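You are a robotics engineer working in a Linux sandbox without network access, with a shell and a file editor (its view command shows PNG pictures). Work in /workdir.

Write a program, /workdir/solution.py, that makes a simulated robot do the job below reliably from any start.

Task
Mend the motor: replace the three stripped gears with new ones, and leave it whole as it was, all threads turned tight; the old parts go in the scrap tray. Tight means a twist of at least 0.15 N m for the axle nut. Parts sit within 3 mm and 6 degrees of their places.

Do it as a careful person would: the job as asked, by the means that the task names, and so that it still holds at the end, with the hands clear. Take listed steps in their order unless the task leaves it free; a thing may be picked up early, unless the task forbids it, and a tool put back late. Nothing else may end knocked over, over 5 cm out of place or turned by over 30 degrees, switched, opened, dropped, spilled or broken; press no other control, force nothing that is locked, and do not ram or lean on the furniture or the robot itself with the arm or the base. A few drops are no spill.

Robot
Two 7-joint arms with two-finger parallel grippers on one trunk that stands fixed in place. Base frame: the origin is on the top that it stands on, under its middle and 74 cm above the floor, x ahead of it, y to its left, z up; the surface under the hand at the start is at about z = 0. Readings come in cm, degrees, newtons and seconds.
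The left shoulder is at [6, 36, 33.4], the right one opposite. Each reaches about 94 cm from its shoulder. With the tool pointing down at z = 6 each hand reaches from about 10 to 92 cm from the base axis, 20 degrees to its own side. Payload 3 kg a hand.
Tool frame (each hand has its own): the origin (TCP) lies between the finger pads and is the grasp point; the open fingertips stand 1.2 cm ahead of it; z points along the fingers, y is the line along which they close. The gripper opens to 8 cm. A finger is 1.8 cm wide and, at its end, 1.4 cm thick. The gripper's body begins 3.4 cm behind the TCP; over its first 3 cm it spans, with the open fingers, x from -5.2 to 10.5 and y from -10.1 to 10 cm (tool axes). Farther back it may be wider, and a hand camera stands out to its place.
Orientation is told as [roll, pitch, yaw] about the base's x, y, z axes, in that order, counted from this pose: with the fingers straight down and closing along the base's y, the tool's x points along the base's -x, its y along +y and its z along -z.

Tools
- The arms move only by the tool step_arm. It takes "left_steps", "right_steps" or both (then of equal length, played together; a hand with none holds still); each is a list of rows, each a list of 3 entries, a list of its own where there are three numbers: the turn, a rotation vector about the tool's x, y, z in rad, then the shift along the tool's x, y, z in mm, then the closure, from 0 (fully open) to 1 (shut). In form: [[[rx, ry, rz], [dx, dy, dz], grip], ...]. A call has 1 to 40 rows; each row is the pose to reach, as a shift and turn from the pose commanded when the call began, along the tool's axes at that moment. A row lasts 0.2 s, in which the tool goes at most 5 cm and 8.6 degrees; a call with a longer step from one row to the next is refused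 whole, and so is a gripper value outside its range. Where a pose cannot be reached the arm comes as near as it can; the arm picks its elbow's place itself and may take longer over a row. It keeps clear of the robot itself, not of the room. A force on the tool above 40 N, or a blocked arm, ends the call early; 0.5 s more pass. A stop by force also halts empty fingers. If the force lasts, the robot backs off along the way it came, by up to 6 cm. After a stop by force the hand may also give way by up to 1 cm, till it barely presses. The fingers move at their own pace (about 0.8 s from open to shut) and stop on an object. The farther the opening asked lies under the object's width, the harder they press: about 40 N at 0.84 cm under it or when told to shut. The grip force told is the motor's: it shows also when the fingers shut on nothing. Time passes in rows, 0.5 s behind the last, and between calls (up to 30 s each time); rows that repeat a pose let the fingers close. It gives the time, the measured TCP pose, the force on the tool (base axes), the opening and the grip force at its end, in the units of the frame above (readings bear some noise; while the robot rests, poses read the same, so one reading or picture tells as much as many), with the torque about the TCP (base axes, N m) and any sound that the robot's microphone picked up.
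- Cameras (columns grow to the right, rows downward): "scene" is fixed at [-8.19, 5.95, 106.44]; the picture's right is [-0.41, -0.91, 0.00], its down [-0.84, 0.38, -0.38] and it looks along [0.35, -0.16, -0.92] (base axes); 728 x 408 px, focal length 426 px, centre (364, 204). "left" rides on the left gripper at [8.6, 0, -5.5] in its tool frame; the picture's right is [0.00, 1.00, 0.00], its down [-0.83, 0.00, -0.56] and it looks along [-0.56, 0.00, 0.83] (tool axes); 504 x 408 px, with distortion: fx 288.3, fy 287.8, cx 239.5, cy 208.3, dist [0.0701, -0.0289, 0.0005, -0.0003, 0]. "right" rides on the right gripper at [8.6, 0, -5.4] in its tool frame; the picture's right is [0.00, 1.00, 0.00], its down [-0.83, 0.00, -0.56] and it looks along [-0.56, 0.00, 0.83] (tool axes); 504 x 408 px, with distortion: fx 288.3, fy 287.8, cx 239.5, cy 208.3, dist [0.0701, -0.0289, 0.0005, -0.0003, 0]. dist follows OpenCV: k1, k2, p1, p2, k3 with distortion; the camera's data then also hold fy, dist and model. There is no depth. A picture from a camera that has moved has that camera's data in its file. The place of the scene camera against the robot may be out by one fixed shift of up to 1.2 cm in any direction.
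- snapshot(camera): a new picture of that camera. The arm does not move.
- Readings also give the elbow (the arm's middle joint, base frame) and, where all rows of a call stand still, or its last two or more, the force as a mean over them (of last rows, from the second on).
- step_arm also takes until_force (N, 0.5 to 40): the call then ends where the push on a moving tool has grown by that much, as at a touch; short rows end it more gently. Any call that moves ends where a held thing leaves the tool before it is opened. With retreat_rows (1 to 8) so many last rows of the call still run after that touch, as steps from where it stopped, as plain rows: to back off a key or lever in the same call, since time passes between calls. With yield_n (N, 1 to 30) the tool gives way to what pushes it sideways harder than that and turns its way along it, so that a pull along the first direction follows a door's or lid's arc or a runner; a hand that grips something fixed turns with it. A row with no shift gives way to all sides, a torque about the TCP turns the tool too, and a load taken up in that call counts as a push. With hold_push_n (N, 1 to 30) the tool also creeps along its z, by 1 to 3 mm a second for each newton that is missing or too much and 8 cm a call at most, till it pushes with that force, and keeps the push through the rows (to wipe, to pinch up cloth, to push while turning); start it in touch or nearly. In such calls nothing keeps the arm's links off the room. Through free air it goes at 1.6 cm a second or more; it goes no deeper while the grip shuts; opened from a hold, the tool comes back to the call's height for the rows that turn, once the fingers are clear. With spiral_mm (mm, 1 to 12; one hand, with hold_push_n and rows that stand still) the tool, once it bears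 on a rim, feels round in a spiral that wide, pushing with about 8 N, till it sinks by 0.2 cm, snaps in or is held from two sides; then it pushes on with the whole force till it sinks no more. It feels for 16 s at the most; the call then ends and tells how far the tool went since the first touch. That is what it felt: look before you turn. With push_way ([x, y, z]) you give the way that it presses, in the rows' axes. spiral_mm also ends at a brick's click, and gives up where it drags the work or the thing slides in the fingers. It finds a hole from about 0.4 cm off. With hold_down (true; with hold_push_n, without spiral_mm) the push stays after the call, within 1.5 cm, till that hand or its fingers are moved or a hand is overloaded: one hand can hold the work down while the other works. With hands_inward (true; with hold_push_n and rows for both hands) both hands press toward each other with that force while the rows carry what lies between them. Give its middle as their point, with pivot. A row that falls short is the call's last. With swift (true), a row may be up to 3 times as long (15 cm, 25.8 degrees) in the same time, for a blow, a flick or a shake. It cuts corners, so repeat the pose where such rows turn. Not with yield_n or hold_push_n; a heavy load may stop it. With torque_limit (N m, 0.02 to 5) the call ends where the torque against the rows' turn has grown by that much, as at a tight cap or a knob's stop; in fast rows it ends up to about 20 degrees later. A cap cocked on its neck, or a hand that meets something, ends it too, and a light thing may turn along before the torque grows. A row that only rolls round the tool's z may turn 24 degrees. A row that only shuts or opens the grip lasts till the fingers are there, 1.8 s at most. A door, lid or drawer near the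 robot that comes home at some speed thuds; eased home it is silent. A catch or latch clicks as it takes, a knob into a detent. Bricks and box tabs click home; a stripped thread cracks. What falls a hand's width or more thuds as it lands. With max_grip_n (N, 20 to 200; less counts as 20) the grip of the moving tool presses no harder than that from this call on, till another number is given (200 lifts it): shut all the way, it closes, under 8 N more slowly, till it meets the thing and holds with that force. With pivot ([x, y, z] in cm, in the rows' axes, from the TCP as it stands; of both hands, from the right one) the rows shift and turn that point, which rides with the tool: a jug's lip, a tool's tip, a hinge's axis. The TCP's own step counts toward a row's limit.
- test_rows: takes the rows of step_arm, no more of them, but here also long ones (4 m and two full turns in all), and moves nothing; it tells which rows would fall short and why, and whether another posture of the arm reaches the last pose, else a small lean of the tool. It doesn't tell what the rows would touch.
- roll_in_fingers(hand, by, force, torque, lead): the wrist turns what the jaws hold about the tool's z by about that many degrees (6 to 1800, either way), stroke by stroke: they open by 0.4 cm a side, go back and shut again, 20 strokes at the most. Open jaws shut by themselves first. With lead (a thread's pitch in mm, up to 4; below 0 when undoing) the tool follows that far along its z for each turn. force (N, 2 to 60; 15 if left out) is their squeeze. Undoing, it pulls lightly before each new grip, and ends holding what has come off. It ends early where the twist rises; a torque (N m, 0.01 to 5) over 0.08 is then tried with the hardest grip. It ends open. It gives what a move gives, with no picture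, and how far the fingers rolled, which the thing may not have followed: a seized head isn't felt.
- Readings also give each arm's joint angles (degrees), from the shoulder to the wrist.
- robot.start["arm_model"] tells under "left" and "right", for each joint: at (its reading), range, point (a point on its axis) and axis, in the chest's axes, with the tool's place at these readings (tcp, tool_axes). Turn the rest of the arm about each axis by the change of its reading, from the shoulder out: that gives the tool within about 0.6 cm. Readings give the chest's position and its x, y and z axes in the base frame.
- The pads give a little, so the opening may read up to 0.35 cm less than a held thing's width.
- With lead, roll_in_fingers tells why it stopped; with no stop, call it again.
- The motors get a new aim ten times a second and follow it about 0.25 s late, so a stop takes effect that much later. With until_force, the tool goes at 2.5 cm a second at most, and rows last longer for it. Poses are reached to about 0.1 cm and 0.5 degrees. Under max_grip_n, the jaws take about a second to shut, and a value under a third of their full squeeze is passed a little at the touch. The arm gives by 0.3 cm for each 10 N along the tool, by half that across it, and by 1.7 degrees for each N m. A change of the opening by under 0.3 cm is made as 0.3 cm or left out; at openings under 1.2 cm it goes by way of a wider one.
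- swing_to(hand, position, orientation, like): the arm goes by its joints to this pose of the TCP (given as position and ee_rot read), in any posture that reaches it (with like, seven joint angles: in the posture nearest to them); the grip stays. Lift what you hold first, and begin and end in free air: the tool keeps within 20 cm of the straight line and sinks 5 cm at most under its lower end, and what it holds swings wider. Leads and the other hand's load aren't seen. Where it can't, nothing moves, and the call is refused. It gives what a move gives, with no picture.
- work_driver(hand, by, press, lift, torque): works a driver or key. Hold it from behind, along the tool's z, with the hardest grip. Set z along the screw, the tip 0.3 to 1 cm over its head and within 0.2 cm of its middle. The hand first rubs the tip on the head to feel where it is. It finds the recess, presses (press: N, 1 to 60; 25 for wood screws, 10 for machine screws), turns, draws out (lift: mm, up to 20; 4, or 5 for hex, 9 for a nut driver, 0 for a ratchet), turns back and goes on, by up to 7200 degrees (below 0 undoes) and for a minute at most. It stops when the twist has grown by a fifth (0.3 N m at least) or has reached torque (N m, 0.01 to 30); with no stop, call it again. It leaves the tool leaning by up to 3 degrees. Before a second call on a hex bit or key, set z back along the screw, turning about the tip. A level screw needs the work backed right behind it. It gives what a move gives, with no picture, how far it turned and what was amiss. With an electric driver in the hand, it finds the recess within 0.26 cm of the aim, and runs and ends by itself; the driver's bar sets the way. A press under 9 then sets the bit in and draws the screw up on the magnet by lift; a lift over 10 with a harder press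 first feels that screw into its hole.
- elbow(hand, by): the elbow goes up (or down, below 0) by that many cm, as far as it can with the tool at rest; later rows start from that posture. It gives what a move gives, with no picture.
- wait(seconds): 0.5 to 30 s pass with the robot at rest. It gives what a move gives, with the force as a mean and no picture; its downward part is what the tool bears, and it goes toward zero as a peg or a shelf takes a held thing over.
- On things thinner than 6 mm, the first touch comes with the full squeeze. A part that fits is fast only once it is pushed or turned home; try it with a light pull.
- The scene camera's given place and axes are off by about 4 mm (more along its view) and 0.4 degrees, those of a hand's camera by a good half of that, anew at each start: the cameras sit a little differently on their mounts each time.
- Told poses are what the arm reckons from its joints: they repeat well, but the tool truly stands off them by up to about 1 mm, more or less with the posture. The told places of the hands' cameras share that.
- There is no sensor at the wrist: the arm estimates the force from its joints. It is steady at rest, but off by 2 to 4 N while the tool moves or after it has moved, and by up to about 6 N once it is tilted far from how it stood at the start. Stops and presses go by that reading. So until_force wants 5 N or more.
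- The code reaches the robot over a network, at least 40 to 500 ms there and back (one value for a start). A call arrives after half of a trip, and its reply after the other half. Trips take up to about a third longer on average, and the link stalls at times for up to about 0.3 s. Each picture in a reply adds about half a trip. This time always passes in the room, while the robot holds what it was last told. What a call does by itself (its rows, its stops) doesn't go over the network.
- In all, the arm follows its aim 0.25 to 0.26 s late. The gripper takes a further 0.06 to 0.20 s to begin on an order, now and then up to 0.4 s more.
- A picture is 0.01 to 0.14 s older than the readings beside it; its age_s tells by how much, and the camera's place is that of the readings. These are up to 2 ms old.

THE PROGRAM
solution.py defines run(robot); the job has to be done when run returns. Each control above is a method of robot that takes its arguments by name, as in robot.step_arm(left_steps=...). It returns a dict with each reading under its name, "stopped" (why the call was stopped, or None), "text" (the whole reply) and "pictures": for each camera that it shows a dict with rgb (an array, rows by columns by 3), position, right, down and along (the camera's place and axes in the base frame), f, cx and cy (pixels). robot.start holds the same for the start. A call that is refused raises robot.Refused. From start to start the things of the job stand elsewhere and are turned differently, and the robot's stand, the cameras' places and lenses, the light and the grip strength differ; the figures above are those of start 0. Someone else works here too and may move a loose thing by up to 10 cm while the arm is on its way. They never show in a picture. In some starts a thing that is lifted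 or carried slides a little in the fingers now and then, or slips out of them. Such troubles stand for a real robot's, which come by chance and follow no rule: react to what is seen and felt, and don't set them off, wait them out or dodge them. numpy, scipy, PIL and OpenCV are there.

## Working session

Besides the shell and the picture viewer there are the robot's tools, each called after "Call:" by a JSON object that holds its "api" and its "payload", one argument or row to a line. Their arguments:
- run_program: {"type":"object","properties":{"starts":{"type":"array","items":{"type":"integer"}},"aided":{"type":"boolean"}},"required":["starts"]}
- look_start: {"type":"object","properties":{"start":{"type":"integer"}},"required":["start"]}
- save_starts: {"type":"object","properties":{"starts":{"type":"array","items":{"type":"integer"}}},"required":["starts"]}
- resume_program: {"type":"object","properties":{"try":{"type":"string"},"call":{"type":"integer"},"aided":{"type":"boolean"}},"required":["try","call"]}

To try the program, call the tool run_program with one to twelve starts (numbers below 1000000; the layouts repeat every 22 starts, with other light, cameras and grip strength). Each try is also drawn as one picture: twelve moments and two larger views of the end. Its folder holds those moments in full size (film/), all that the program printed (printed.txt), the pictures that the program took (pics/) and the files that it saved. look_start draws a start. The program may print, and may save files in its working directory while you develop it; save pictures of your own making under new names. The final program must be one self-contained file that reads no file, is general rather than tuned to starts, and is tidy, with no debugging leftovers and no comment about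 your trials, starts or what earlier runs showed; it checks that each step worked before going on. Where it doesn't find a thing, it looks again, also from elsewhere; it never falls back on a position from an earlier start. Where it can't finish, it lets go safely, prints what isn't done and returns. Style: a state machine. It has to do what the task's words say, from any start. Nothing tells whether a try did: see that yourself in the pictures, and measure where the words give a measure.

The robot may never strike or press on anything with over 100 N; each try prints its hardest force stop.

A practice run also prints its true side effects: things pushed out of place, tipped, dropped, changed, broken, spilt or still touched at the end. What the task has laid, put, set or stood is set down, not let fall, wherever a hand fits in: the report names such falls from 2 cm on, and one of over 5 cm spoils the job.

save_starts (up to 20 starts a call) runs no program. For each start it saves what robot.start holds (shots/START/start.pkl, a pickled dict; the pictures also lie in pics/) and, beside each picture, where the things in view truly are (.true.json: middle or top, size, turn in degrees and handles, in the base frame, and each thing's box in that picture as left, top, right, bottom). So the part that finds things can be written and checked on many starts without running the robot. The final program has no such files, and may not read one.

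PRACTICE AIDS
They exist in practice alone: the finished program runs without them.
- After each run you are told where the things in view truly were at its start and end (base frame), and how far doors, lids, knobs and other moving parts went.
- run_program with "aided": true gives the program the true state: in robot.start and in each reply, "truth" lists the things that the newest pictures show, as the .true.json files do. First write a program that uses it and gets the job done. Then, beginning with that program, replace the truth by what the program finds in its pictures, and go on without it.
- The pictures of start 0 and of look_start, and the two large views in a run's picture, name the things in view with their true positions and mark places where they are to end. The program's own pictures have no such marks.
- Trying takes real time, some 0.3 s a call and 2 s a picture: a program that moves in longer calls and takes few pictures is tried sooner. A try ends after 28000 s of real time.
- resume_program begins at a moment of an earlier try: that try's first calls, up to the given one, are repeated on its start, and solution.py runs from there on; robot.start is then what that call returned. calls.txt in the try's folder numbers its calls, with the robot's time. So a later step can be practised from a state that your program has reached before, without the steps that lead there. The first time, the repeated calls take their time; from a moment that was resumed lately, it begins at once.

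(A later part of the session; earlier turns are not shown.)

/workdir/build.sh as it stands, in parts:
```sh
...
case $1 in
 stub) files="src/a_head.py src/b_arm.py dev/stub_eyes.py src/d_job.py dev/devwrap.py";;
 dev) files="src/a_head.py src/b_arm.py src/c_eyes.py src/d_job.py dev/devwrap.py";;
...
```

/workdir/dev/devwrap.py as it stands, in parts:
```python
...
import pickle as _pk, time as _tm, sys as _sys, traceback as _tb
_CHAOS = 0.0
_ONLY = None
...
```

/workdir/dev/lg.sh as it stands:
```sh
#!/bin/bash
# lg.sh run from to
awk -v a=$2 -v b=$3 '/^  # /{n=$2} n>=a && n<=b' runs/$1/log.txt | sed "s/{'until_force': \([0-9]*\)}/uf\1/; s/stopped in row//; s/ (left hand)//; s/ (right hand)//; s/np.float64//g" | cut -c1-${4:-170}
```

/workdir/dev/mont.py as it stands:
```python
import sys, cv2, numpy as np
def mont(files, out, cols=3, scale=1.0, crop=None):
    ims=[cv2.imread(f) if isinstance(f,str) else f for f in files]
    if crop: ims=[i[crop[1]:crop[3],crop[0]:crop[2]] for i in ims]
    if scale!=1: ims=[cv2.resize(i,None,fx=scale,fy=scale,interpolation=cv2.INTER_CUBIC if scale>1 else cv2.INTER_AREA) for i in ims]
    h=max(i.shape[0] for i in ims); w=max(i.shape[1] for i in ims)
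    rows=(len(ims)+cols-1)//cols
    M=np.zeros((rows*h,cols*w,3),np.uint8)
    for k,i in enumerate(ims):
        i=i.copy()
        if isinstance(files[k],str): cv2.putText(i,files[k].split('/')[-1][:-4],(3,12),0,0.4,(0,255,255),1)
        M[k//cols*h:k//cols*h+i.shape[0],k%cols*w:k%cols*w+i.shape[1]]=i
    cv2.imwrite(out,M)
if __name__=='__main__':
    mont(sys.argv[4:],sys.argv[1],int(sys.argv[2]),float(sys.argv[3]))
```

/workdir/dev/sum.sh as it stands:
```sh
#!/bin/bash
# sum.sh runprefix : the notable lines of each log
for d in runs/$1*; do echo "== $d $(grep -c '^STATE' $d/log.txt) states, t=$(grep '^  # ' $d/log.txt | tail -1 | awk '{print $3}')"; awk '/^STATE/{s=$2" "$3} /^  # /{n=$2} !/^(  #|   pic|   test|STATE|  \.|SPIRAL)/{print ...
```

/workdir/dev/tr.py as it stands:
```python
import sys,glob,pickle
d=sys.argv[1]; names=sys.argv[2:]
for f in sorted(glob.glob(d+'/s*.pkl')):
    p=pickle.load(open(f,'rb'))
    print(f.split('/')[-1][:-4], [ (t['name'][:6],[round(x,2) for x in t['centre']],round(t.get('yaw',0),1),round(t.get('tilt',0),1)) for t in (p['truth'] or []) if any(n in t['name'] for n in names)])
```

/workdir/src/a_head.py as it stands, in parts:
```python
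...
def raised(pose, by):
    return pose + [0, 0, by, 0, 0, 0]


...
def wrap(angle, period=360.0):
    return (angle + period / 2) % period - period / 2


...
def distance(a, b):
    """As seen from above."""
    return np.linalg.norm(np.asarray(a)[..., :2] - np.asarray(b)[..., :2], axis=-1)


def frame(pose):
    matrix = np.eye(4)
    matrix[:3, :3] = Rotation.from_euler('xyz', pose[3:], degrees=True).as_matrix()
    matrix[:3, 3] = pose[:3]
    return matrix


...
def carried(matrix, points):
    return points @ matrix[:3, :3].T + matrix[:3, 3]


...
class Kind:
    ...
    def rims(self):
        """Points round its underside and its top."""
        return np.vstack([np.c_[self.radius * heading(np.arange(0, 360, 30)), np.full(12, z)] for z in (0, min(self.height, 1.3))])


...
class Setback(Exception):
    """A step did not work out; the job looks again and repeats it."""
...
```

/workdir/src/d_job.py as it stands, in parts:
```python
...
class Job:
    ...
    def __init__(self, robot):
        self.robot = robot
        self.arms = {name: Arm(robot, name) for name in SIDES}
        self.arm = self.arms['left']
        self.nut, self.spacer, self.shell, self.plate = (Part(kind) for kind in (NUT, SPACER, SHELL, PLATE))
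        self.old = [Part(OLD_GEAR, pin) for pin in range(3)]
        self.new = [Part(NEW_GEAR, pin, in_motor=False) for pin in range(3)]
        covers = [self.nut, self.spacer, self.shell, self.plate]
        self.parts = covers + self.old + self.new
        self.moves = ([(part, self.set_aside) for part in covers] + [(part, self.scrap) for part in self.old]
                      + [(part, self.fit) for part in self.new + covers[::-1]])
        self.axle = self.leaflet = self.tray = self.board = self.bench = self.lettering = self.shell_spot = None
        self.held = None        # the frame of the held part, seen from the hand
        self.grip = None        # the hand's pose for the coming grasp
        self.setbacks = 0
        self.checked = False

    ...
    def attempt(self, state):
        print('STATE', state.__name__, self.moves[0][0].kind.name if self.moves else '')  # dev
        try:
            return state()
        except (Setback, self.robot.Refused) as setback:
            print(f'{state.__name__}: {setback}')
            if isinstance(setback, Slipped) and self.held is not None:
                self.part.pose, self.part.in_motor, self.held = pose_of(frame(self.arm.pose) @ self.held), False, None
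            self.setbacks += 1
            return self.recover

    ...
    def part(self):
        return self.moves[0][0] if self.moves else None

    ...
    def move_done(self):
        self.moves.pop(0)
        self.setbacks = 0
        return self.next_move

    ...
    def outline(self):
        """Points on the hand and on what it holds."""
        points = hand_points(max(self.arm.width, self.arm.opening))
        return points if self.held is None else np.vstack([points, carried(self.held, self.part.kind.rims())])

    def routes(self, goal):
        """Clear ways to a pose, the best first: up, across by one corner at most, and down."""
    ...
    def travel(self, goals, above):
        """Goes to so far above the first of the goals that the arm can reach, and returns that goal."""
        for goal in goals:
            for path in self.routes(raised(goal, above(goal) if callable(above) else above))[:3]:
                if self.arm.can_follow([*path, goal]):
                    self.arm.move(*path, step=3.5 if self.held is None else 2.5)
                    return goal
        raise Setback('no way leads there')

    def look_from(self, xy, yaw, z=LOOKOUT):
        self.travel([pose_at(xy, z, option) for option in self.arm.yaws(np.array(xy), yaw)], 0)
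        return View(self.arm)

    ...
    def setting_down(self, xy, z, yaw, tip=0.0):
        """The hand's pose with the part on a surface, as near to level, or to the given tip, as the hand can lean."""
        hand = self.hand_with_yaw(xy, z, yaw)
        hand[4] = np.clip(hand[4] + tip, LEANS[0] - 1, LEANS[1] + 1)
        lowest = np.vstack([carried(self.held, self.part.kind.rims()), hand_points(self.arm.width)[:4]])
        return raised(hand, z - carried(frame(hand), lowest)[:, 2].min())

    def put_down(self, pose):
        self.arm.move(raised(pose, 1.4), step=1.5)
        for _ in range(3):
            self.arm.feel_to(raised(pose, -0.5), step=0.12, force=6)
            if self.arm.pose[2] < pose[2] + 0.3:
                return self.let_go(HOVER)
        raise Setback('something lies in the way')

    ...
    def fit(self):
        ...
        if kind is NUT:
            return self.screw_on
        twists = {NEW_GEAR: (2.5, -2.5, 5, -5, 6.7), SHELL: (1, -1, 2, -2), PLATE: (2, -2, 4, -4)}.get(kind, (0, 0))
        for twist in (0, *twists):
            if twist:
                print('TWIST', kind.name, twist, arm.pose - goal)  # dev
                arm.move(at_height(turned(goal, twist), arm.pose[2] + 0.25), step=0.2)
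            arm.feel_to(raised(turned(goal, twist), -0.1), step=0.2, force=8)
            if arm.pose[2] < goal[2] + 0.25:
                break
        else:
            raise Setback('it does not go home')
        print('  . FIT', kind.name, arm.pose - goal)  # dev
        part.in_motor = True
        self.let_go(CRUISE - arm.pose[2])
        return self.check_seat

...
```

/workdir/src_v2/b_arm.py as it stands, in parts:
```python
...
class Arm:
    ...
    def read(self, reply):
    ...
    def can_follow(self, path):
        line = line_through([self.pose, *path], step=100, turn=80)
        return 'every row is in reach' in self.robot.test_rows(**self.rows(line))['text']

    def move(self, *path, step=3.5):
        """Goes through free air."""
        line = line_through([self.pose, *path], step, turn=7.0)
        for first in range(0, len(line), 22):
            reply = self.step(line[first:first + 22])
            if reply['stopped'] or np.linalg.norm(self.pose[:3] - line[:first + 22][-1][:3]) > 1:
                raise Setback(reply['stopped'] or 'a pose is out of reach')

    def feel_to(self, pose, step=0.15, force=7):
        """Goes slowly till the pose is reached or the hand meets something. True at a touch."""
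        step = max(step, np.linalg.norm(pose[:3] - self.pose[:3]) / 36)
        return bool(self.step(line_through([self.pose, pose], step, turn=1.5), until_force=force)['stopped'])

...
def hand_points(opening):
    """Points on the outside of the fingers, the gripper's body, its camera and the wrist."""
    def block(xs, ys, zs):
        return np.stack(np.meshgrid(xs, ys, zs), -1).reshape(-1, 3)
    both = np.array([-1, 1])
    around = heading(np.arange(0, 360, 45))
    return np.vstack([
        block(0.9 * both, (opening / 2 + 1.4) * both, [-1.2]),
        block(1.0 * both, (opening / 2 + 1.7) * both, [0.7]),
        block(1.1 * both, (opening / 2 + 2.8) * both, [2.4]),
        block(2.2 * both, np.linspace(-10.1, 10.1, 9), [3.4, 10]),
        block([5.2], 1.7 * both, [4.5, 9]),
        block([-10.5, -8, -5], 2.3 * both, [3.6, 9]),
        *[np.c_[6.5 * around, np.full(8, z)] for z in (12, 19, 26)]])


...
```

Call:
{"api": "run_program", "payload": {
  "starts": [143,144,145,146],
  "aided": true
}}

```text
start 143: the program ran to its end; ended at 860 s after 310 calls; force stops 0; side effects: none; picture: runs/025_start143/film.png
truly, at the start (base frame, cm): planet gear middle [23.5, -13.9, 2.9], turned -90.0 degrees; planet gear middle [23.5, -21.4, 2.9], turned -59.0 degrees; planet gear middle [23.6, -28.9, 2.9], turned -28.0 degrees; hub shell middle [15.0, 2.0, 9.0], turned -90.0 degrees; axle nut middle [15.0, 2.0, 14.9], turned -90.0 degrees; mot scrap top [25.9, 27.8, 0.4], turned -91.0 degrees; hub motor leaflet middle [45.6, 1.9, 13.3], turned -85.0 degrees
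truly, at the end (base frame, cm): hub shell middle [15.0, 2.0, 9.0], turned -90.0 degrees; axle spacer middle [15.0, 2.0, 13.6], turned -73.0 degrees; axle nut middle [15.0, 2.0, 14.9], turned 134.0 degrees; stripped gear middle [29.1, 25.7, 1.0], turned 0.0 degrees; stripped gear middle [26.1, 30.0, 1.0], turned -30.0 degrees; stripped gear middle [26.0, 21.7, 1.0], turned -80.0 degrees; mot scrap top [25.9, 27.8, 0.4], turned -91.0 degrees; scrap tray middle [25.9, 27.8, 1.5], turned -91.0 degrees; yellow t-shirt middle [33.1, 54.1, 3.5], its own corners (two of the hem, then the upper outer ends) [[27.1, 51.7, 0.1], [32.2, 56.4, 0.1], [43.9, 53.1, 0.1], [35.6, 50.2, 0.1]], the middle of its top edge [34.7, 51.9, 7.6], 17% lying open; hub motor leaflet middle [45.6, 1.9, 13.3], turned -85.0 degrees; hub motor core middle [15.0, 2.0, 8.0], turned -90.0 degrees
SPIRAL axle nut [ 0.   -0.02 -0.06 -0.    0.21  0.3 ]
The motor is mended.
real seconds 1751

start 144: the program ran to its end; ended at 630 s after 300 calls; force stops 0; side effects: none; picture: runs/025_start144/film.png
truly, at the start (base frame, cm): planet gear middle [25.3, -13.2, 2.9], turned -115.0 degrees; planet gear middle [22.1, -20.0, 2.9], turned -84.0 degrees; planet gear middle [18.9, -26.7, 2.9], turned -53.0 degrees; hub shell middle [15.0, 2.0, 9.0], turned -90.0 degrees; axle nut middle [15.0, 2.0, 14.9], turned -90.0 degrees; mot scrap top [22.1, 25.6, 0.4], turned -116.0 degrees; hub motor leaflet middle [45.1, 2.6, 13.3], turned -93.0 degrees
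truly, at the end (base frame, cm): planet gear middle [25.3, -13.2, 2.9], turned -115.0 degrees; planet gear middle [22.1, -20.0, 2.9], turned -84.0 degrees; planet gear middle [18.9, -26.7, 2.9], turned -53.0 degrees; retaining plate middle [59.8, 47.2, 0.7], turned -18.0 degrees; hub shell middle [48.1, 40.0, 4.0], turned 36.0 degrees; axle spacer middle [61.9, 40.0, 0.7], turned 34.0 degrees; axle nut middle [28.1, 6.0, 0.6], turned 66.0 degrees; stripped gear middle [25.0, 23.9, 1.0], turned -28.0 degrees; stripped gear middle [52.0, 60.0, 0.6], turned -18.0 degrees; stripped gear middle [16.7, 4.9, 8.9], turned 60.0 degrees; mot scrap top [22.7, 25.1, 0.4], turned -114.0 degrees; yellow t-shirt middle [33.1, 54.1, 3.5], its own corners (two of the hem, then the upper outer ends) [[27.1, 51.7, 0.1], [32.2, 56.4, 0.1], [43.9, 53.1, 0.1], [35.6, 50.2, 0.1]], the middle of its top edge [34.7, 51.9, 7.6], 17% lying open
scrap: something lies in the way
scrap: something lies in the way
Not done: scrap stripped gear, scrap stripped gear, fit new gear, fit new gear, fit new gear, fit retaining plate, fit hub shell, fit spacer
real seconds 1332

start 145: the program ran to its end; ended at 1118 s after 372 calls; force stops 0; side effects: none; picture: runs/025_start145/film.png
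truly, at the start (base frame, cm): planet gear middle [27.0, -25.3, 2.9], turned -108.0 degrees; planet gear middle [24.7, -32.5, 2.9], turned -77.0 degrees; planet gear middle [22.3, -39.6, 2.9], turned -46.0 degrees; hub shell middle [15.0, -8.0, 9.0], turned -90.0 degrees; axle spacer middle [15.0, -8.0, 13.6], turned -90.0 degrees; axle nut middle [15.0, -8.0, 14.9], turned -90.0 degrees; hub motor leaflet middle [44.7, -7.0, 13.3], turned -86.0 degrees; gear board middle [24.7, -32.5, 1.5], turned -108.0 degrees; green lead middle [30.3, -57.5, 0.3]; blue lead middle [22.6, -57.6, 0.3]; yellow lead middle [38.2, -57.6, 0.3]; white lead middle [45.9, -56.0, 0.3]
truly, at the end (base frame, cm): hub shell middle [15.0, -8.0, 9.0], turned -90.0 degrees; axle spacer middle [15.0, -8.0, 13.6], turned -178.0 degrees; axle nut middle [15.0, -8.0, 14.9], turned -109.0 degrees; stripped gear middle [22.4, 10.9, 1.0], turned -15.0 degrees; stripped gear middle [18.5, 7.5, 1.0], turned -104.0 degrees; stripped gear middle [20.3, 16.1, 1.0], turned -20.0 degrees; mot scrap top [20.0, 13.9, 0.4], turned -104.0 degrees; scrap tray middle [20.0, 13.9, 1.5], turned -104.0 degrees; hub motor core middle [15.0, -8.0, 8.0], turned -90.0 degrees; hub motor leaflet middle [44.7, -7.0, 13.3], turned -86.0 degrees; yellow t-shirt middle [33.1, 44.1, 3.5], its own corners (two of the hem, then the upper outer ends) [[27.1, 41.7, 0.1], [32.2, 46.4, 0.1], [43.9, 43.1, 0.1], [35.5, 40.3, 0.1]], the middle of its top edge [34.7, 41.9, 7.6], 17% lying open
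grasp: the part has left the fingers
FOUND [ 55.05  40.99   0.04   0.     0.   109.28]
The motor is mended.
real seconds 2185

start 146: the program ran to its end; ended at 992 s after 337 calls; force stops 0; side effects: none; picture: runs/025_start146/film.png
truly, at the start (base frame, cm): planet gear middle [26.3, -21.5, 2.9], turned -103.0 degrees; planet gear middle [24.6, -28.8, 2.9], turned -72.0 degrees; planet gear middle [22.9, -36.1, 2.9], turned -41.0 degrees; hub shell middle [15.0, -8.0, 9.0], turned -90.0 degrees; axle nut middle [15.0, -8.0, 14.9], turned -90.0 degrees; mot scrap top [22.8, 16.9, 0.4], turned -92.0 degrees; hub motor leaflet middle [43.8, -4.6, 13.3], turned -89.0 degrees; yellow lead middle [38.2, -57.6, 0.3]; green lead middle [30.3, -57.5, 0.3]; white lead middle [45.9, -56.0, 0.3]; blue lead middle [22.6, -57.6, 0.3]; yellow plug middle [36.1, -67.1, 0.6], turned 0.0 degrees; white plug middle [43.9, -65.6, 0.6], turned 0.0 degrees; green plug middle [32.3, -67.1, 0.6], turned 0.0 degrees; yellow plug middle [40.1, -67.1, 0.6], turned 0.0 degrees; green plug middle [28.3, -67.1, 0.6], turned 0.0 degrees
truly, at the end (base frame, cm): hub shell middle [15.0, -8.0, 9.0], turned -90.0 degrees; axle spacer middle [15.0, -8.0, 13.6], turned -23.0 degrees; axle nut middle [15.0, -8.0, 14.9], turned -108.0 degrees; stripped gear middle [25.7, 13.9, 1.0], turned 0.0 degrees; stripped gear middle [22.5, 9.8, 1.0], turned -90.0 degrees; stripped gear middle [22.6, 18.7, 1.0], turned -20.0 degrees; mot scrap top [22.8, 16.9, 0.4], turned -92.0 degrees; scrap tray middle [22.8, 16.9, 1.5], turned -92.0 degrees; hub motor core middle [15.0, -8.0, 8.0], turned -90.0 degrees; hub motor leaflet middle [43.8, -4.6, 13.3], turned -89.0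 degrees; yellow t-shirt middle [33.1, 44.1, 3.5], its own corners (two of the hem, then the upper outer ends) [[27.1, 41.7, 0.1], [32.2, 46.4, 0.1], [43.9, 43.1, 0.1], [35.5, 40.3, 0.1]], the middle of its top edge [34.7, 41.9, 7.6], 17% lying open
fit: it does not go home
SPIRAL new gear [ 0.04  0.03 -0.11  0.13 -0.19 -0.  ]
The motor is mended.
real seconds 2024
```

```bash
cd /workdir; dev/sum.sh 025
```

```text
== runs/025_start143 113 states, t=860.0
  [310 finish ] The motor is mended.
  [310 finish ] real seconds 1751
== runs/025_start144 91 states, t=629.8
  [137 scrap stripped] scrap: something lies in the way
  [147 scrap stripped] scrap: something lies in the way
  [157 scrap stripped] scrap: something lies in the way
  [168 scrap stripped] scrap: something lies in the way
  [179 scrap stripped] scrap: something lies in the way
  [190 scrap stripped] scrap: something lies in the way
  [201 scrap stripped] scrap: something lies in the way
  [212 scrap stripped] scrap: something lies in the way
  [223 scrap stripped] scrap: something lies in the way
  [234 scrap stripped] scrap: something lies in the way
  [245 scrap stripped] scrap: something lies in the way
  [256 scrap stripped] scrap: something lies in the way
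  [267 scrap stripped] scrap: something lies in the way
  [278 scrap stripped] scrap: something lies in the way
  [289 scrap stripped] scrap: something lies in the way
  [300 withdraw stripped] Not done: scrap stripped gear, scrap stripped gear, fit new gear, fit new gear, fit new gear, fit retaining plate, fit hub shell, fit spacer, fi
  [300 withdraw stripped] real seconds 1332
== runs/025_start145 123 states, t=1118.2
  [333 grasp axle] grasp: the part has left the fingers
  [344 search axle] FOUND [ 55.05  40.99   0.04   0.     0.   109.28]
  [372 finish ] The motor is mended.
  [372 finish ] real seconds 2185
== runs/025_start146 122 states, t=992.2
  [71 lift hub] lift: the part has left the fingers
  [76 search hub] FOUND in motor [14.96 -8.01  5.    0.03  0.04  9.94]
  [222 fit new] TWIST new gear 2.5 [ 0.05  0.06  0.3   0.11  0.39 -0.04]
  [224 fit new] TWIST new gear -2.5 [ 0.01  0.06  0.33  0.11 -0.31  2.16]
  [226 fit new] TWIST new gear 5 [ 0.05  0.    0.48  0.01 -0.01 -1.74]
  [228 fit new] TWIST new gear -5 [-0.09  0.01  0.56  0.01  0.09  4.36]
  [230 fit new] TWIST new gear 6.7 [-0.07 -0.1   0.63  0.01  0.29 -3.94]
  [232 fit new] fit: it does not go home
  [337 finish ] The motor is mended.
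  [337 finish ] real seconds 2024
```

```bash
cd /workdir && dev/lg.sh 025_start144 112 148 200; python dev/tr.py runs/025_start144 stripped scrap | sed -n 18,32p | cut -c1-300; grep SURVEY runs/025_start144/log.txt
```

```text
  # 112 377.2 r778   [11.62,2.06,18.85] [0.1,0.1,180.0] [0.5,1.6,0.6] 4.2 [79.8,-20.9,0.9,165.1,0.4,35.7,-99.7]  
STATE carry stripped gear
   pic s020_carry_stripped (call 113)
  . HELD [-0.   -0.07 -1.43 -0.1  -0.1  -0.03] [ 0.07 -0.03 -1.43 -0.1  -0.11  0.22]
STATE scrap stripped gear
  # 115 383.9 r790   [24.11,23.06,18.78] [0.2,22.7,-37.1] [2.4,0.2,0.0] 4.2 [31.0,-31.6,5.8,170.1,2.5,64.1,-3.3]  
  # 116 385.0 r792   [24.68,24.2,16.72] [0.1,24.3,-30.2] [0.9,-0.5,-1.2] 4.2 [27.9,-26.6,4.6,170.4,2.9,60.5,-0.6]  
   pic s021_scrap_stripped (call 117)
  # 118 388.1 r798   [24.77,24.08,3.97] [0.1,24.1,-29.7] [1.8,-0.4,-1.0] 4.2 [26.6,5.6,5.2,169.7,0.5,28.8,1.6]  
  # 119 391.9 r804  uf6 [24.63,24.2,2.46] [0.1,24.2,-29.7] [2.8,0.7,-0.7] 4.2 [26.6,9.7,4.7,169.1,-0.4,25.4,2.1] STOP  16: touch 
  # 120 393.1 r806   [24.62,24.2,2.46] [0.1,24.2,-29.7] [2.7,0.7,-0.9] 5.42 [26.6,9.7,4.7,169.1,-0.5,25.4,2.1]  
  # 121 394.8 r808   [24.57,24.22,8.56] [0.1,24.1,-29.7] [0.4,1.9,0.4] 5.42 [26.6,-7.4,5.9,171.7,2.7,39.7,0.1]  
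   pic s022_scrap_stripped (call 122)
STATE move_done stripped gear
STATE next_move stripped gear
STATE reach_into_motor stripped gear
  # 124 399.0 r813   [16.57,-0.9,19.17] [0.1,0.1,-60.5] [0.9,-2.3,1.4] 5.42 [47.6,-15.7,28.3,157.7,12.3,37.0,4.6]  
STATE grasp stripped gear
  # 125 400.7 r815   [16.73,-0.95,11.91] [-0.1,-0.2,-59.9] [0.7,1.8,0.8] 5.42 [43.4,-1.3,30.9,159.3,2.0,21.6,12.4]  
  # 126 403.0 r818  uf7 [16.72,-0.96,9.7] [0.0,0.1,-60.3] [1.0,0.2,0.7] 5.42 [43.0,4.0,29.4,158.7,-6.3,18.0,18.0]  
  # 127 404.6 r821   [16.72,-0.96,9.7] [0.0,0.1,-60.3] [0.8,0.3,0.9] 4.2 [43.0,4.0,29.4,158.7,-6.4,18.0,18.1]  
STATE lift stripped gear
  # 128 406.3 r823   [16.72,-0.91,12.18] [0.0,0.1,-60.3] [1.5,-0.4,0.3] 4.2 [43.2,-1.8,31.1,159.1,2.5,22.6,11.8]  
  # 129 408.0 r826   [16.72,-0.93,18.81] [0.0,0.1,-60.3] [-0.2,-1.6,0.3] 4.2 [46.6,-15.1,29.2,157.7,12.4,36.2,4.6]  
STATE carry stripped gear
   pic s023_carry_stripped (call 130)
  . HELD [-0.04  0.01 -1.4  -0.   -0.1   0.17] [-0.03 -0.   -1.4  -0.   -0.1   0.58]
STATE scrap stripped gear
  # 132 412.5 r835   [21.87,18.23,16.54] [-0.1,24.0,-30.3] [1.3,0.6,-0.2] 4.2 [32.6,-23.7,13.5,168.0,12.7,59.4,4.7]  
   pic s024_scrap_stripped (call 133)
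  # 134 415.6 r842   [21.86,18.11,4.26] [-1.0,24.0,-30.5] [-1.4,3.2,18.1] 4.2 [30.4,6.2,14.9,167.6,11.1,29.9,4.5]  
  # 135 417.1 r846  uf6 [21.93,18.09,4.37] [-0.9,24.1,-30.5] [0.3,0.2,10.3] 4.2 [30.4,6.1,14.9,167.4,10.8,30.3,4.7] STOP  4: touch 
  # 136 418.6 r850  uf6 [21.96,18.05,4.42] [-0.2,24.0,-29.8] [2.1,0.8,4.6] 4.2 [30.6,5.9,14.8,167.4,10.1,30.4,6.1] STOP  4: touch 
  # 137 419.9 r854  uf6 [21.97,18.04,4.43] [0.0,24.3,-29.8] [1.5,0.8,5.3] 4.2 [30.7,6.0,14.7,167.2,9.7,30.8,6.4] STOP  3: touch 
scrap: something lies in the way
STATE recover stripped gear
   pic s025_recover_stripped (call 138)
  # 139 422.0 r858   [21.81,18.07,9.22] [0.2,24.4,-29.7] [1.4,0.7,-0.2] 4.2 [31.2,-6.7,15.5,168.7,12.5,42.0,5.4]  
STATE carry stripped gear
   pic s026_carry_stripped (call 140)
  . HELD [-0.03 -0.   -1.4  -0.   -0.1   0.58] [-0.01  0.01 -1.39  0.1  -0.1   0.34]
STATE scrap stripped gear
  # 142 425.2 r866   [21.83,18.16,16.58] [0.2,24.0,-29.7] [1.9,-0.6,-1.4] 4.2 [31.9,-23.8,14.4,167.9,13.2,59.5,5.1]  
   pic s027_scrap_stripped (call 143)
  # 144 428.3 r873   [21.85,18.09,4.29] [-1.0,24.0,-30.4] [-1.6,3.5,14.8] 4.2 [29.8,6.2,15.6,167.6,11.0,29.9,4.8]  
  # 145 429.6 r876  uf6 [21.9,18.06,4.33] [-1.1,23.7,-30.9] [-0.8,0.3,7.6] 4.2 [29.7,5.9,15.7,167.7,10.8,29.7,4.5] STOP  3: touch 
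  # 146 431.0 r880  uf6 [21.91,18.04,4.36] [-1.0,23.9,-30.7] [0.2,-0.2,4.7] 4.2 [29.6,5.9,15.7,167.6,10.8,30.1,4.7] STOP  4: touch 
  # 147 432.5 r884  uf6 [21.88,18.05,4.41] [-0.6,23.9,-30.1] [0.3,0.6,3.9] 4.2 [29.8,5.8,15.7,167.6,10.5,30.2,5.5] STOP  3: touch 
scrap: something lies in the way
STATE recover stripped gear
   pic s028_recover_stripped (call 148)
  . SURVEY [15.03  2.01  5.   -0.    0.02 10.26] [ 0.23  0.05  0.22 -0.07  0.22 -0.34] [21.93 25.47 -0.   -0.02  0.01 63.93] [35.63  2.63  0.    0.01 -0.05 -3.27] [48. 40.]Traceback (most recent call last):
  File "/workdir/dev/tr.py", line 5, in <module>
    print(f.split('/')[-1][:-4], [ (t['name'][:6],[round(x,2) for x in t['centre']],round(t.get('yaw',0),1),round(t.get('tilt',0),1)) for t in (p['truth'] or []) if any(n in t['name'] for n in names)])
                                                                       ~^^^^^^^^^^
KeyError: 'centre'
```

```bash
cd /workdir && dev/lg.sh 025_start145 322 348 200; dev/lg.sh 025_start146 66 78 200;  dev/lg.sh 025_start146 212 246 200
```

```text
  # 322 866.8 r1566  uf7 [14.99,-7.99,16.63] [-0.1,0.4,-119.7] [0.8,-2.0,0.4] 2.11 [39.8,0.1,38.7,146.7,-0.4,33.6,-40.8]  
  # 323 870.7 r1578  uf8 [14.93,-7.99,14.31] [0.4,0.2,-120.2] [-0.4,-0.5,0.7] 2.11 [39.9,4.3,37.9,147.3,-6.2,29.3,-37.1] STOP  13: touch 
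  . FIT spacer [-0.03 -0.03  0.    0.4  -0.   -0.2 ]
  # 324 872.2 r1582   [14.93,-7.99,14.3] [0.4,0.2,-120.2] [-0.3,-0.6,0.4] 3.32 [39.9,4.3,37.9,147.3,-6.2,29.3,-37.1]  
  # 325 874.1 r1584   [14.97,-7.99,19.2] [0.4,0.1,-120.2] [-0.5,0.7,-2.3] 3.32 [40.3,-4.6,38.7,146.4,4.2,37.2,-44.6]  
STATE check_seat spacer
   pic s056_check_seat_spacer (call 326)
  . SEAT spacer [ 0.01 -0.01 -0.04 -0.   -0.   -0.  ]
STATE move_done spacer
STATE next_move axle nut
STATE reach_for_loose_part axle nut
  # 328 881.4 r1594   [53.83,32.0,10.3] [-0.3,0.3,-65.5] [-0.2,-0.3,-0.3] 3.32 [3.5,13.5,1.2,141.0,-0.9,25.9,-60.0]  
  # 329 882.6 r1595   [53.89,31.81,7.57] [0.3,-0.1,-65.0] [-0.1,0.1,-2.6] 3.32 [3.8,17.8,1.1,140.9,-1.1,21.1,-59.1]  
   pic s057_reach_for_loose_part_axle (call 330)
STATE grasp axle nut
  # 331 885.3 r1599   [53.83,31.87,3.85] [-0.2,0.0,-65.4] [-2.9,0.3,-0.7] 3.32 [3.4,23.9,1.3,139.4,-1.3,16.9,-59.6]  
  # 332 888.0 r1603  uf7 [53.92,31.87,1.46] [-0.2,-0.1,-65.4] [-0.5,-0.4,-0.4] 3.32 [3.4,27.9,1.1,138.1,-1.6,14.1,-59.4]  
  # 333 889.9 r1605   [53.92,31.87,1.46] [-0.2,-0.1,-65.4] [-0.5,-0.4,-0.5] 0.0 [3.4,27.9,1.1,138.1,-1.6,14.1,-59.4]  
grasp: the part has left the fingers
STATE recover axle nut
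   pic s058_recover_axle (call 334)
  # 335 892.4 r1609   [53.92,31.87,1.47] [-0.2,-0.1,-65.4] [-0.6,-0.4,-0.4] 3.2 [3.4,27.9,1.1,138.1,-1.6,14.1,-59.4]  
  # 336 895.2 r1612   [53.84,31.83,9.5] [-0.2,-0.1,-65.4] [-0.4,1.0,-0.8] 3.2 [2.5,14.7,2.2,141.1,-1.0,24.3,-59.8]  
STATE search axle nut
  # 338 900.1 r1618   [50.89,32.07,22.03] [0.2,-0.1,-4.7] [0.0,-1.5,-0.8] 7.99 [-0.2,-6.8,5.3,144.9,0.6,41.9,-0.1]  
   pic s059_search_axle (call 339)
  # 341 906.2 r1627   [54.05,40.99,7.17] [0.0,0.1,-0.1] [-0.5,0.0,0.0] 7.99 [-5.4,18.7,-0.5,140.1,0.4,21.3,-6.4]  
   pic s060_search_axle (call 342)
  # 344 911.3 r1633   [54.44,41.83,7.2] [0.1,-0.1,-60.0] [-1.1,-0.5,-2.5] 7.99 [-18.8,19.5,10.5,139.1,-9.2,21.8,-60.4]  
   pic s061_search_axle (call 345)
  . EXAMINE [54.98 40.97  0.6 ] 0.49737052327639364 [ 55.04  41.     0.04   1.14  -0.81 109.28]
FOUND [ 55.05  40.99   0.04   0.     0.   109.28]
STATE reach_for_loose_part axle nut
  # 347 918.7 r1645   [55.04,40.99,7.59] [0.1,0.0,-10.7] [-0.5,-0.3,-0.6] 3.3 [-7.6,19.1,1.6,138.4,-1.6,22.5,-15.3]  
   pic s062_reach_for_loose_part_axle (call 348)
STATE grasp axle nut
  # 66 308.6 r674   [24.29,0.44,28.09] [-0.1,0.2,-96.5] [0.2,0.6,3.0] 4.6 [42.5,-23.3,20.1,149.5,9.7,53.1,-41.2]  
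  # 67 310.9 r676   [14.99,-8.05,19.21] [0.4,-0.1,-120.1] [0.9,-1.1,2.5] 4.6 [49.1,-4.1,29.8,146.4,3.0,36.9,-43.8]  
STATE grasp hub shell
  # 68 312.4 r677   [15.04,-7.99,15.08] [0.0,0.3,-120.0] [-0.8,-0.3,2.7] 4.6 [48.4,2.7,29.7,147.0,-2.9,30.9,-39.4]  
  # 69 314.8 r680  uf7 [14.93,-8.05,12.92] [-0.3,-0.2,-120.0] [-0.2,-0.6,3.0] 4.6 [48.6,6.4,28.9,147.2,-6.0,27.4,-37.3]  
  # 70 316.6 r684   [14.94,-8.05,12.92] [-0.3,-0.2,-120.0] [0.6,-0.9,2.9] 3.38 [48.5,6.4,28.9,147.2,-6.0,27.4,-37.3]  
STATE lift hub shell
  # 71 318.4 r690   [14.98,-8.04,15.22] [-0.2,-0.2,-120.1] [1.3,-4.5,2.7] 1.17 [48.0,2.4,30.1,147.1,-1.7,30.8,-40.4] STOP  5: the held thing left the tool 
lift: the part has left the fingers
STATE recover hub shell
   pic s013_recover_hub (call 72)
  # 73 320.3 r697   [14.98,-8.04,15.22] [-0.2,-0.2,-120.1] [0.1,-1.8,2.9] 4.58 [48.0,2.4,30.1,147.1,-1.8,30.8,-40.4]  
  # 74 322.0 r699   [14.95,-8.03,19.17] [-0.2,-0.2,-120.1] [-0.2,-2.8,4.9] 4.58 [48.3,-4.0,30.4,146.2,3.8,37.3,-44.5]  
STATE search hub shell
  # 76 324.0 r701   [14.97,-8.02,21.26] [-0.2,-0.2,-120.1] [0.5,-0.6,4.3] 7.98 [48.6,-7.1,30.2,145.4,5.8,40.8,-45.9]  
   pic s014_search_hub (call 77)
FOUND in motor [14.96 -8.01  5.    0.03  0.04  9.94]
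STATE next_move hub shell
STATE reach_into_motor hub shell
  # 212 593.0 r1115   [22.76,-36.17,6.22] [0.0,0.0,-165.0] [-0.4,-0.2,2.4] 4.21 [48.4,64.6,42.6,73.0,-45.3,59.3,-67.8]  
  # 213 594.2 r1117   [22.73,-36.14,8.71] [0.0,0.0,-165.0] [-0.7,-0.7,2.3] 4.21 [47.7,62.1,43.6,74.0,-44.2,60.9,-68.0]  
STATE carry new gear
   pic s040_carry_new (call 214)
  . HELD [ -0.01  -0.02  -1.38  -0.     0.   163.67] [  0.01  -0.01  -1.38  -0.01   0.   162.69]
STATE fit new gear
  # 216 600.9 r1131   [22.8,-17.92,19.07] [0.0,0.2,-46.6] [0.2,-0.7,4.1] 4.21 [33.1,17.8,40.5,122.8,-16.2,44.8,37.2]  
  # 217 604.6 r1137   [16.56,-5.06,19.02] [-0.2,0.0,44.0] [1.1,-2.2,3.4] 4.21 [36.3,-9.4,40.4,150.9,10.2,36.6,112.2]  
   pic s041_fit_new (call 218)
  . HELD [  0.01  -0.01  -1.38  -0.01   0.   162.69] [ -0.4    0.02  -1.38  -0.01   0.   163.05]
  # 219 608.5 r1144   [16.85,-4.9,12.95] [-0.1,0.0,43.8] [1.0,0.1,2.3] 4.21 [-17.5,-24.8,99.3,149.2,45.5,35.4,86.8]  
  # 220 609.9 r1147   [16.97,-4.82,12.06] [-0.1,0.0,43.8] [1.9,-1.0,2.8] 4.21 [-20.9,-25.0,102.9,149.0,46.9,34.2,85.7]  
  # 221 612.7 r1152  uf7 [16.99,-4.78,11.1] [-0.1,-0.1,43.8] [3.1,1.1,3.3] 4.21 [-24.1,-25.5,106.6,148.8,48.6,33.2,84.5]  
  # 222 615.1 r1158  uf8 [17.01,-4.77,9.98] [0.1,0.4,43.7] [1.1,1.0,2.7] 4.21 [-28.2,-26.2,111.1,148.3,51.4,32.3,82.2] STOP  8: touch 
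TWIST new gear 2.5 [ 0.05  0.06  0.3   0.11  0.39 -0.04]
  # 223 616.4 r1161   [16.98,-4.75,10.01] [0.3,-0.4,45.6] [2.3,2.6,-3.0] 4.21 [-27.3,-27.0,110.4,148.1,51.0,33.1,84.7]  
  # 224 617.8 r1165  uf8 [16.97,-4.77,10.01] [0.1,-0.3,45.9] [1.4,4.5,3.5] 4.21 [-27.3,-27.0,110.4,148.2,51.3,32.9,84.8] STOP  3: touch 
TWIST new gear -2.5 [ 0.01  0.06  0.33  0.11 -0.31  2.16]
  # 225 619.0 r1168   [17.0,-4.82,10.2] [-0.2,0.1,42.4] [2.7,5.7,-0.9] 4.21 [-27.3,-26.0,110.3,148.5,50.7,32.0,81.6]  
  # 226 620.4 r1172  uf8 [17.01,-4.83,10.16] [0.0,0.0,42.0] [0.4,4.0,3.1] 4.21 [-27.5,-26.1,110.5,148.3,50.5,32.3,81.4] STOP  3: touch 
TWIST new gear 5 [ 0.05  0.    0.48  0.01 -0.01 -1.74]
  # 227 621.7 r1175   [16.87,-4.83,10.26] [0.3,-0.1,48.0] [1.6,6.5,-0.4] 4.21 [-26.2,-27.3,109.3,148.1,51.4,33.7,86.9]  
  # 228 623.1 r1178  uf8 [16.87,-4.82,10.24] [0.0,0.1,48.1] [-0.8,3.6,3.8] 4.21 [-26.3,-27.1,109.5,148.3,51.9,33.2,86.6] STOP  3: touch 
TWIST new gear -5 [-0.09  0.01  0.56  0.01  0.09  4.36]
  # 229 624.3 r1182   [16.89,-4.93,10.31] [-0.3,0.2,40.1] [-0.5,-0.2,-3.9] 4.21 [-27.1,-25.8,110.2,148.4,50.3,32.0,79.7]  
  # 230 625.8 r1185  uf8 [16.89,-4.93,10.31] [0.0,0.3,39.8] [-0.4,0.0,2.4] 4.21 [-27.3,-25.7,110.2,148.3,50.1,32.3,79.5] STOP  3: touch 
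TWIST new gear 6.7 [-0.07 -0.1   0.63  0.01  0.29 -3.94]
  # 231 627.1 r1189   [16.87,-4.81,10.38] [0.0,-0.1,48.3] [-2.3,1.9,-0.7] 4.21 [-25.5,-27.5,108.7,148.2,51.7,33.6,87.1]  
  # 232 628.5 r1192  uf8 [16.87,-4.82,10.36] [0.3,-0.1,48.6] [-1.6,2.5,3.9] 4.21 [-25.7,-27.6,108.7,148.0,51.7,34.2,87.4] STOP  3: touch 
fit: it does not go home
STATE recover new gear
   pic s042_recover_new (call 233)
  # 234 631.8 r1201   [16.98,-4.82,19.15] [-0.1,0.1,50.1] [1.3,-0.8,2.8] 4.21 [-0.2,-30.7,78.3,148.4,43.0,47.2,94.1]  
STATE carry new gear
   pic s043_carry_new (call 235)
  . HELD [ -0.4    0.02  -1.38  -0.01   0.   163.05] [ -0.22   0.04  -1.59  -1.34   1.52 159.66]
STATE fit new gear
  # 237 634.5 r1207   [16.89,-4.94,19.27] [-1.0,1.4,47.2] [1.3,-0.4,2.7] 4.21 [1.4,-29.8,77.0,149.1,43.7,45.6,90.7]  
   pic s044_fit_new (call 238)
  . HELD [ -0.22   0.04  -1.59  -1.34   1.52 159.66] [ -0.23   0.04  -1.59  -1.35   1.52 159.55]
  # 239 637.1 r1212   [16.8,-4.92,13.08] [-0.5,2.2,47.2] [1.1,-0.1,3.4] 4.21 [-17.3,-22.6,98.7,149.9,46.6,33.6,88.7]  
  # 240 638.5 r1215   [16.92,-4.91,12.29] [-0.6,1.7,47.2] [-0.7,-0.7,3.2] 4.21 [-20.3,-23.2,102.2,149.7,47.7,32.7,88.0]  
  # 241 640.8 r1219  uf7 [16.9,-4.87,11.77] [-0.6,1.7,47.2] [0.0,-0.1,3.7] 4.21 [-22.3,-23.4,104.4,149.6,48.7,32.1,87.3] STOP  7: touch 
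SPIRAL new gear [ 0.04  0.03 -0.11  0.13 -0.19 -0.  ]
  # 242 657.6 r1268  {'hold_push_n': 8, 'spiral_mm': 4} [16.87,-4.83,9.85] [-0.3,2.2,48.2] [0.0,0.2,3.3] 4.21 [-28.9,-25.4,112.0,148.7,54.5,31.1,84.0] STOP  3: it sank and bears again, or is held from
  # 243 659.1 r1271  uf8 [16.88,-4.85,9.86] [-0.4,1.8,47.7] [-0.1,-0.2,1.4] 4.21 [-28.7,-25.7,111.9,148.6,54.1,31.2,83.9] STOP  1: touch 
  . FIT new gear [ 0.02  0.05 -0.02  0.33 -0.09  0.5 ]
  # 244 660.3 r1273   [16.89,-4.85,9.86] [-0.1,2.3,48.2] [0.2,-0.3,1.9] 5.41 [-29.0,-25.4,112.0,148.6,54.5,31.3,83.8]  
  # 245 662.5 r1276   [16.91,-4.8,19.15] [-0.2,2.3,48.2] [0.1,-1.6,2.5] 5.41 [1.6,-28.5,76.3,149.3,43.6,45.4,91.3]  
STATE check_seat new gear
   pic s045_check_seat_new (call 246)
  . SEAT new gear [-0.01  0.01  0.1  -0.   -0.    0.33]
STATE move_done new gear
STATE next_move retaining plate
STATE reach_for_loose_part retaining plate
```

```bash
cd /workdir && sed -i "s/t\['centre'\]/t.get('centre',t.get('top'))/" dev/tr.py; python dev/tr.py runs/025_start145 nut | tail -14 | cut -c1-200; python dev/mont.py /tmp/m.png 3 1.0 runs/025_start145/s057*.png runs/025_start145/s058*.png runs/025_start145/s059*.png runs/025_start144/s024*.png runs/025_start144/s025*.png runs/025_start146/s041*.png; ls runs/025_start144/film | head -20
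```

```text
s053_reach_for_loose_part_spacer [('axle n', [53.9, 31.9, 0.6], 25.0, 0)]
s054_carry_spacer [('axle n', [53.9, 31.9, 0.6], 25.0, 0)]
s055_fit_spacer [('axle n', [53.9, 31.9, 0.6], 25.0, 0)]
s056_check_seat_spacer [('axle n', [53.9, 31.9, 0.6], 25.0, 0)]
s057_reach_for_loose_part_axle [('axle n', [53.9, 31.9, 0.6], 25.0, 0)]
s058_recover_axle [('axle n', [55.1, 41.0, 0.6], 19.0, 0)]
s059_search_axle [('axle n', [55.1, 41.0, 0.6], 19.0, 0)]
s060_search_axle [('axle n', [55.1, 41.0, 0.6], 19.0, 0)]
s061_search_axle [('axle n', [55.1, 41.0, 0.6], 19.0, 0)]
s062_reach_for_loose_part_axle [('axle n', [55.1, 41.0, 0.6], 19.0, 0)]
s063_carry_axle [('axle n', [55.1, 41.0, 5.6], 18.0, 0)]
s064_fit_axle [('axle n', [15.0, -8.0, 18.2], -90.0, 0)]
s065_check_seat_axle [('axle n', [15.0, -8.0, 14.9], -109.0, 0)]
s066_finish_ [('axle n', [15.0, -8.0, 14.9], -109.0, 0)]
00_0s.png
01_18s.png
02_35s.png
03_53s.png
04_191s.png
05_246s.png
06_299s.png
07_353s.png
08_413s.png
09_483s.png
10_566s.png
11_630s.png
```

View /tmp/m.png

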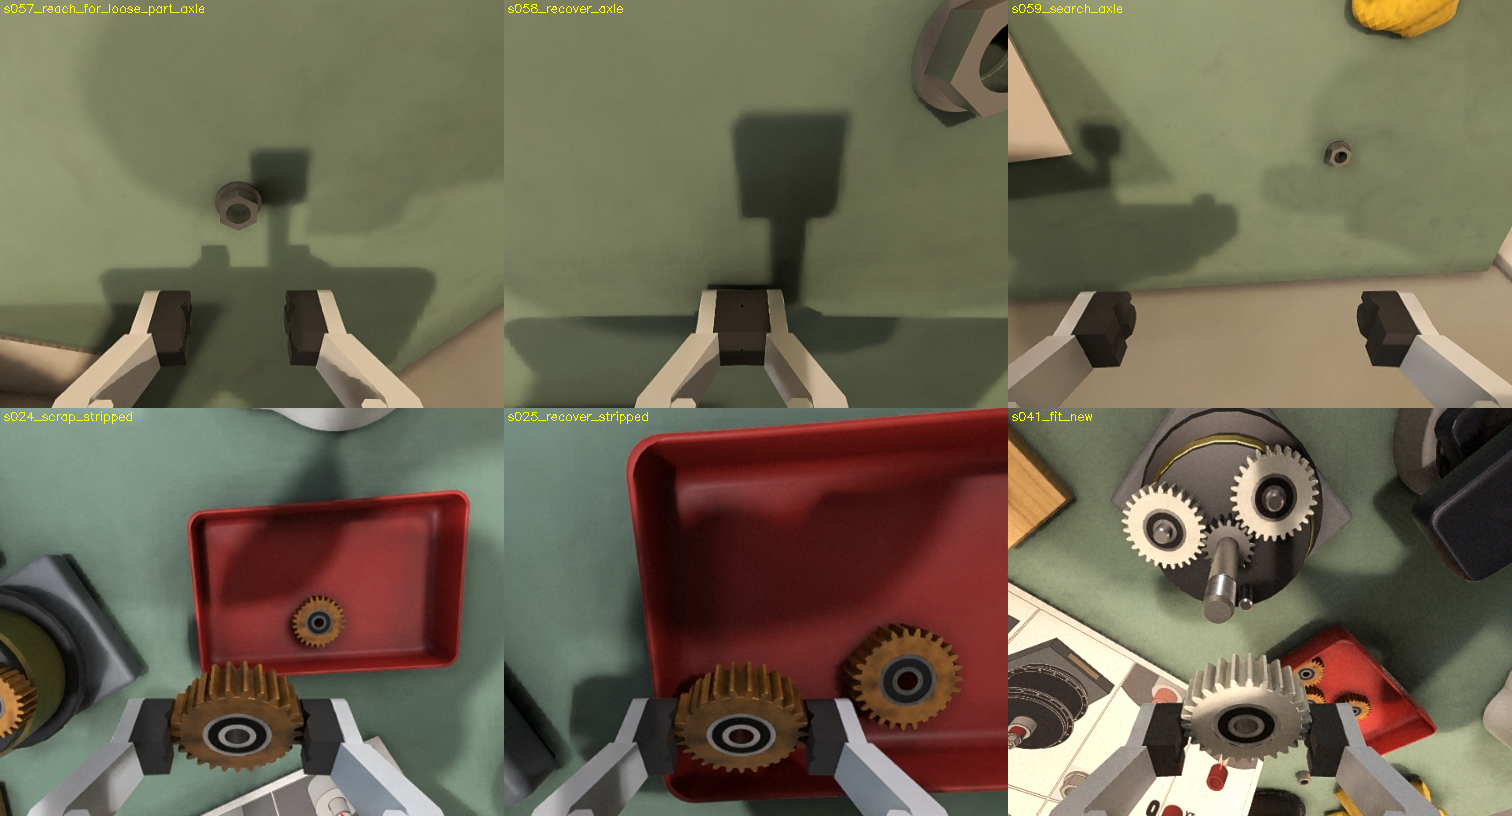

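```bash
cd /workdir && cat > dev/ed.py <<'E'
class Ed:
    def __init__(s,f): s.f='/workdir/src/'+f; s.d=open(s.f).read()
    def rep(s,old,new):
        assert s.d.count(old)==1,(s.d.count(old),old); s.d=s.d.replace(old,new)
    def between(s,a,b,new):
        assert s.d.count(a)==1,(s.d.count(a),a); i=s.d.index(a); j=s.d.index(b,i); s.d=s.d[:i]+new+s.d[j:]
    def save(s): open(s.f,'w').write(s.d)
E
python - <<'E'
import sys; sys.path.insert(0,'dev'); from ed import Ed
b=Ed('b_arm.py')
b.rep("        block(0.9 * both, (opening / 2 + 1.4) * both, [-1.2]),\n","        block([-0.9, 0, 0.9], np.outer(opening / 2 + np.array([0, 0.7, 1.4]), both), [-1.2]),\n")
b.save()
d=Ed('d_job.py')
d.rep("        lowest = np.vstack([carried(self.held, self.part.kind.rims()), hand_points(self.arm.width)[:4]])\n        return raised(hand, z - carried(frame(hand), lowest)[:, 2].min())",
      "        low = self.outline()\n        return raised(hand, z - carried(frame(hand), low[low[:, 2] < 3])[:, 2].min())")
d.rep("        self.setbacks = 0\n        self.checked","        self.goal = None        # of the last travel\n        self.setbacks, self.failed_goals = 0, []\n        self.checked")
d.rep("            self.setbacks += 1\n            return self.recover","            elif self.goal is not None:\n                self.failed_goals.append(self.goal)\n            self.setbacks += 1\n            return self.recover")
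d.rep("        self.moves.pop(0)\n        self.setbacks = 0\n","        self.moves.pop(0)\n        self.setbacks, self.failed_goals = 0, []\n")
d.between('        """Goes to so far above the first','        raise Setback(\'no way leads there\')','''        """Goes to so far above the first of the goals that the arm can reach, and returns that goal.
        Goals like those that have led to a setback come last."""
        def failures(goal):
            return sum(distance(goal, failed) < 2.5 and abs(wrap(goal[5] - failed[5])) < 35 for failed in self.failed_goals)
        for goal in sorted(goals, key=failures):
            for path in self.routes(raised(goal, above(goal) if callable(above) else above))[:3]:
                if self.arm.can_follow([*path, goal]):
                    self.goal = goal
                    self.arm.move(*path, step=3.5 if self.held is None else 2.5)
                    return goal
''')
d.rep("        self.arm.move(raised(pose, 1.4), step=1.5)\n        for _ in range(3):","        self.arm.move(raised(pose, 3.4), step=1.5)\n        self.arm.feel_to(raised(pose, 1.0), step=0.3)\n        for _ in range(2):")
d.rep("            if arm.pose[2] < goal[2] + 0.25:\n                break","            if arm.pose[2] < goal[2] + 0.45:\n                break")
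d.save()
w=open('dev/devwrap.py').read().replace("_CHAOS = 0.0","_CHAOS = 0.75"); open('dev/devwrap.py','w').write(w)
E
./build.sh dev
```

```text
(no output)
```

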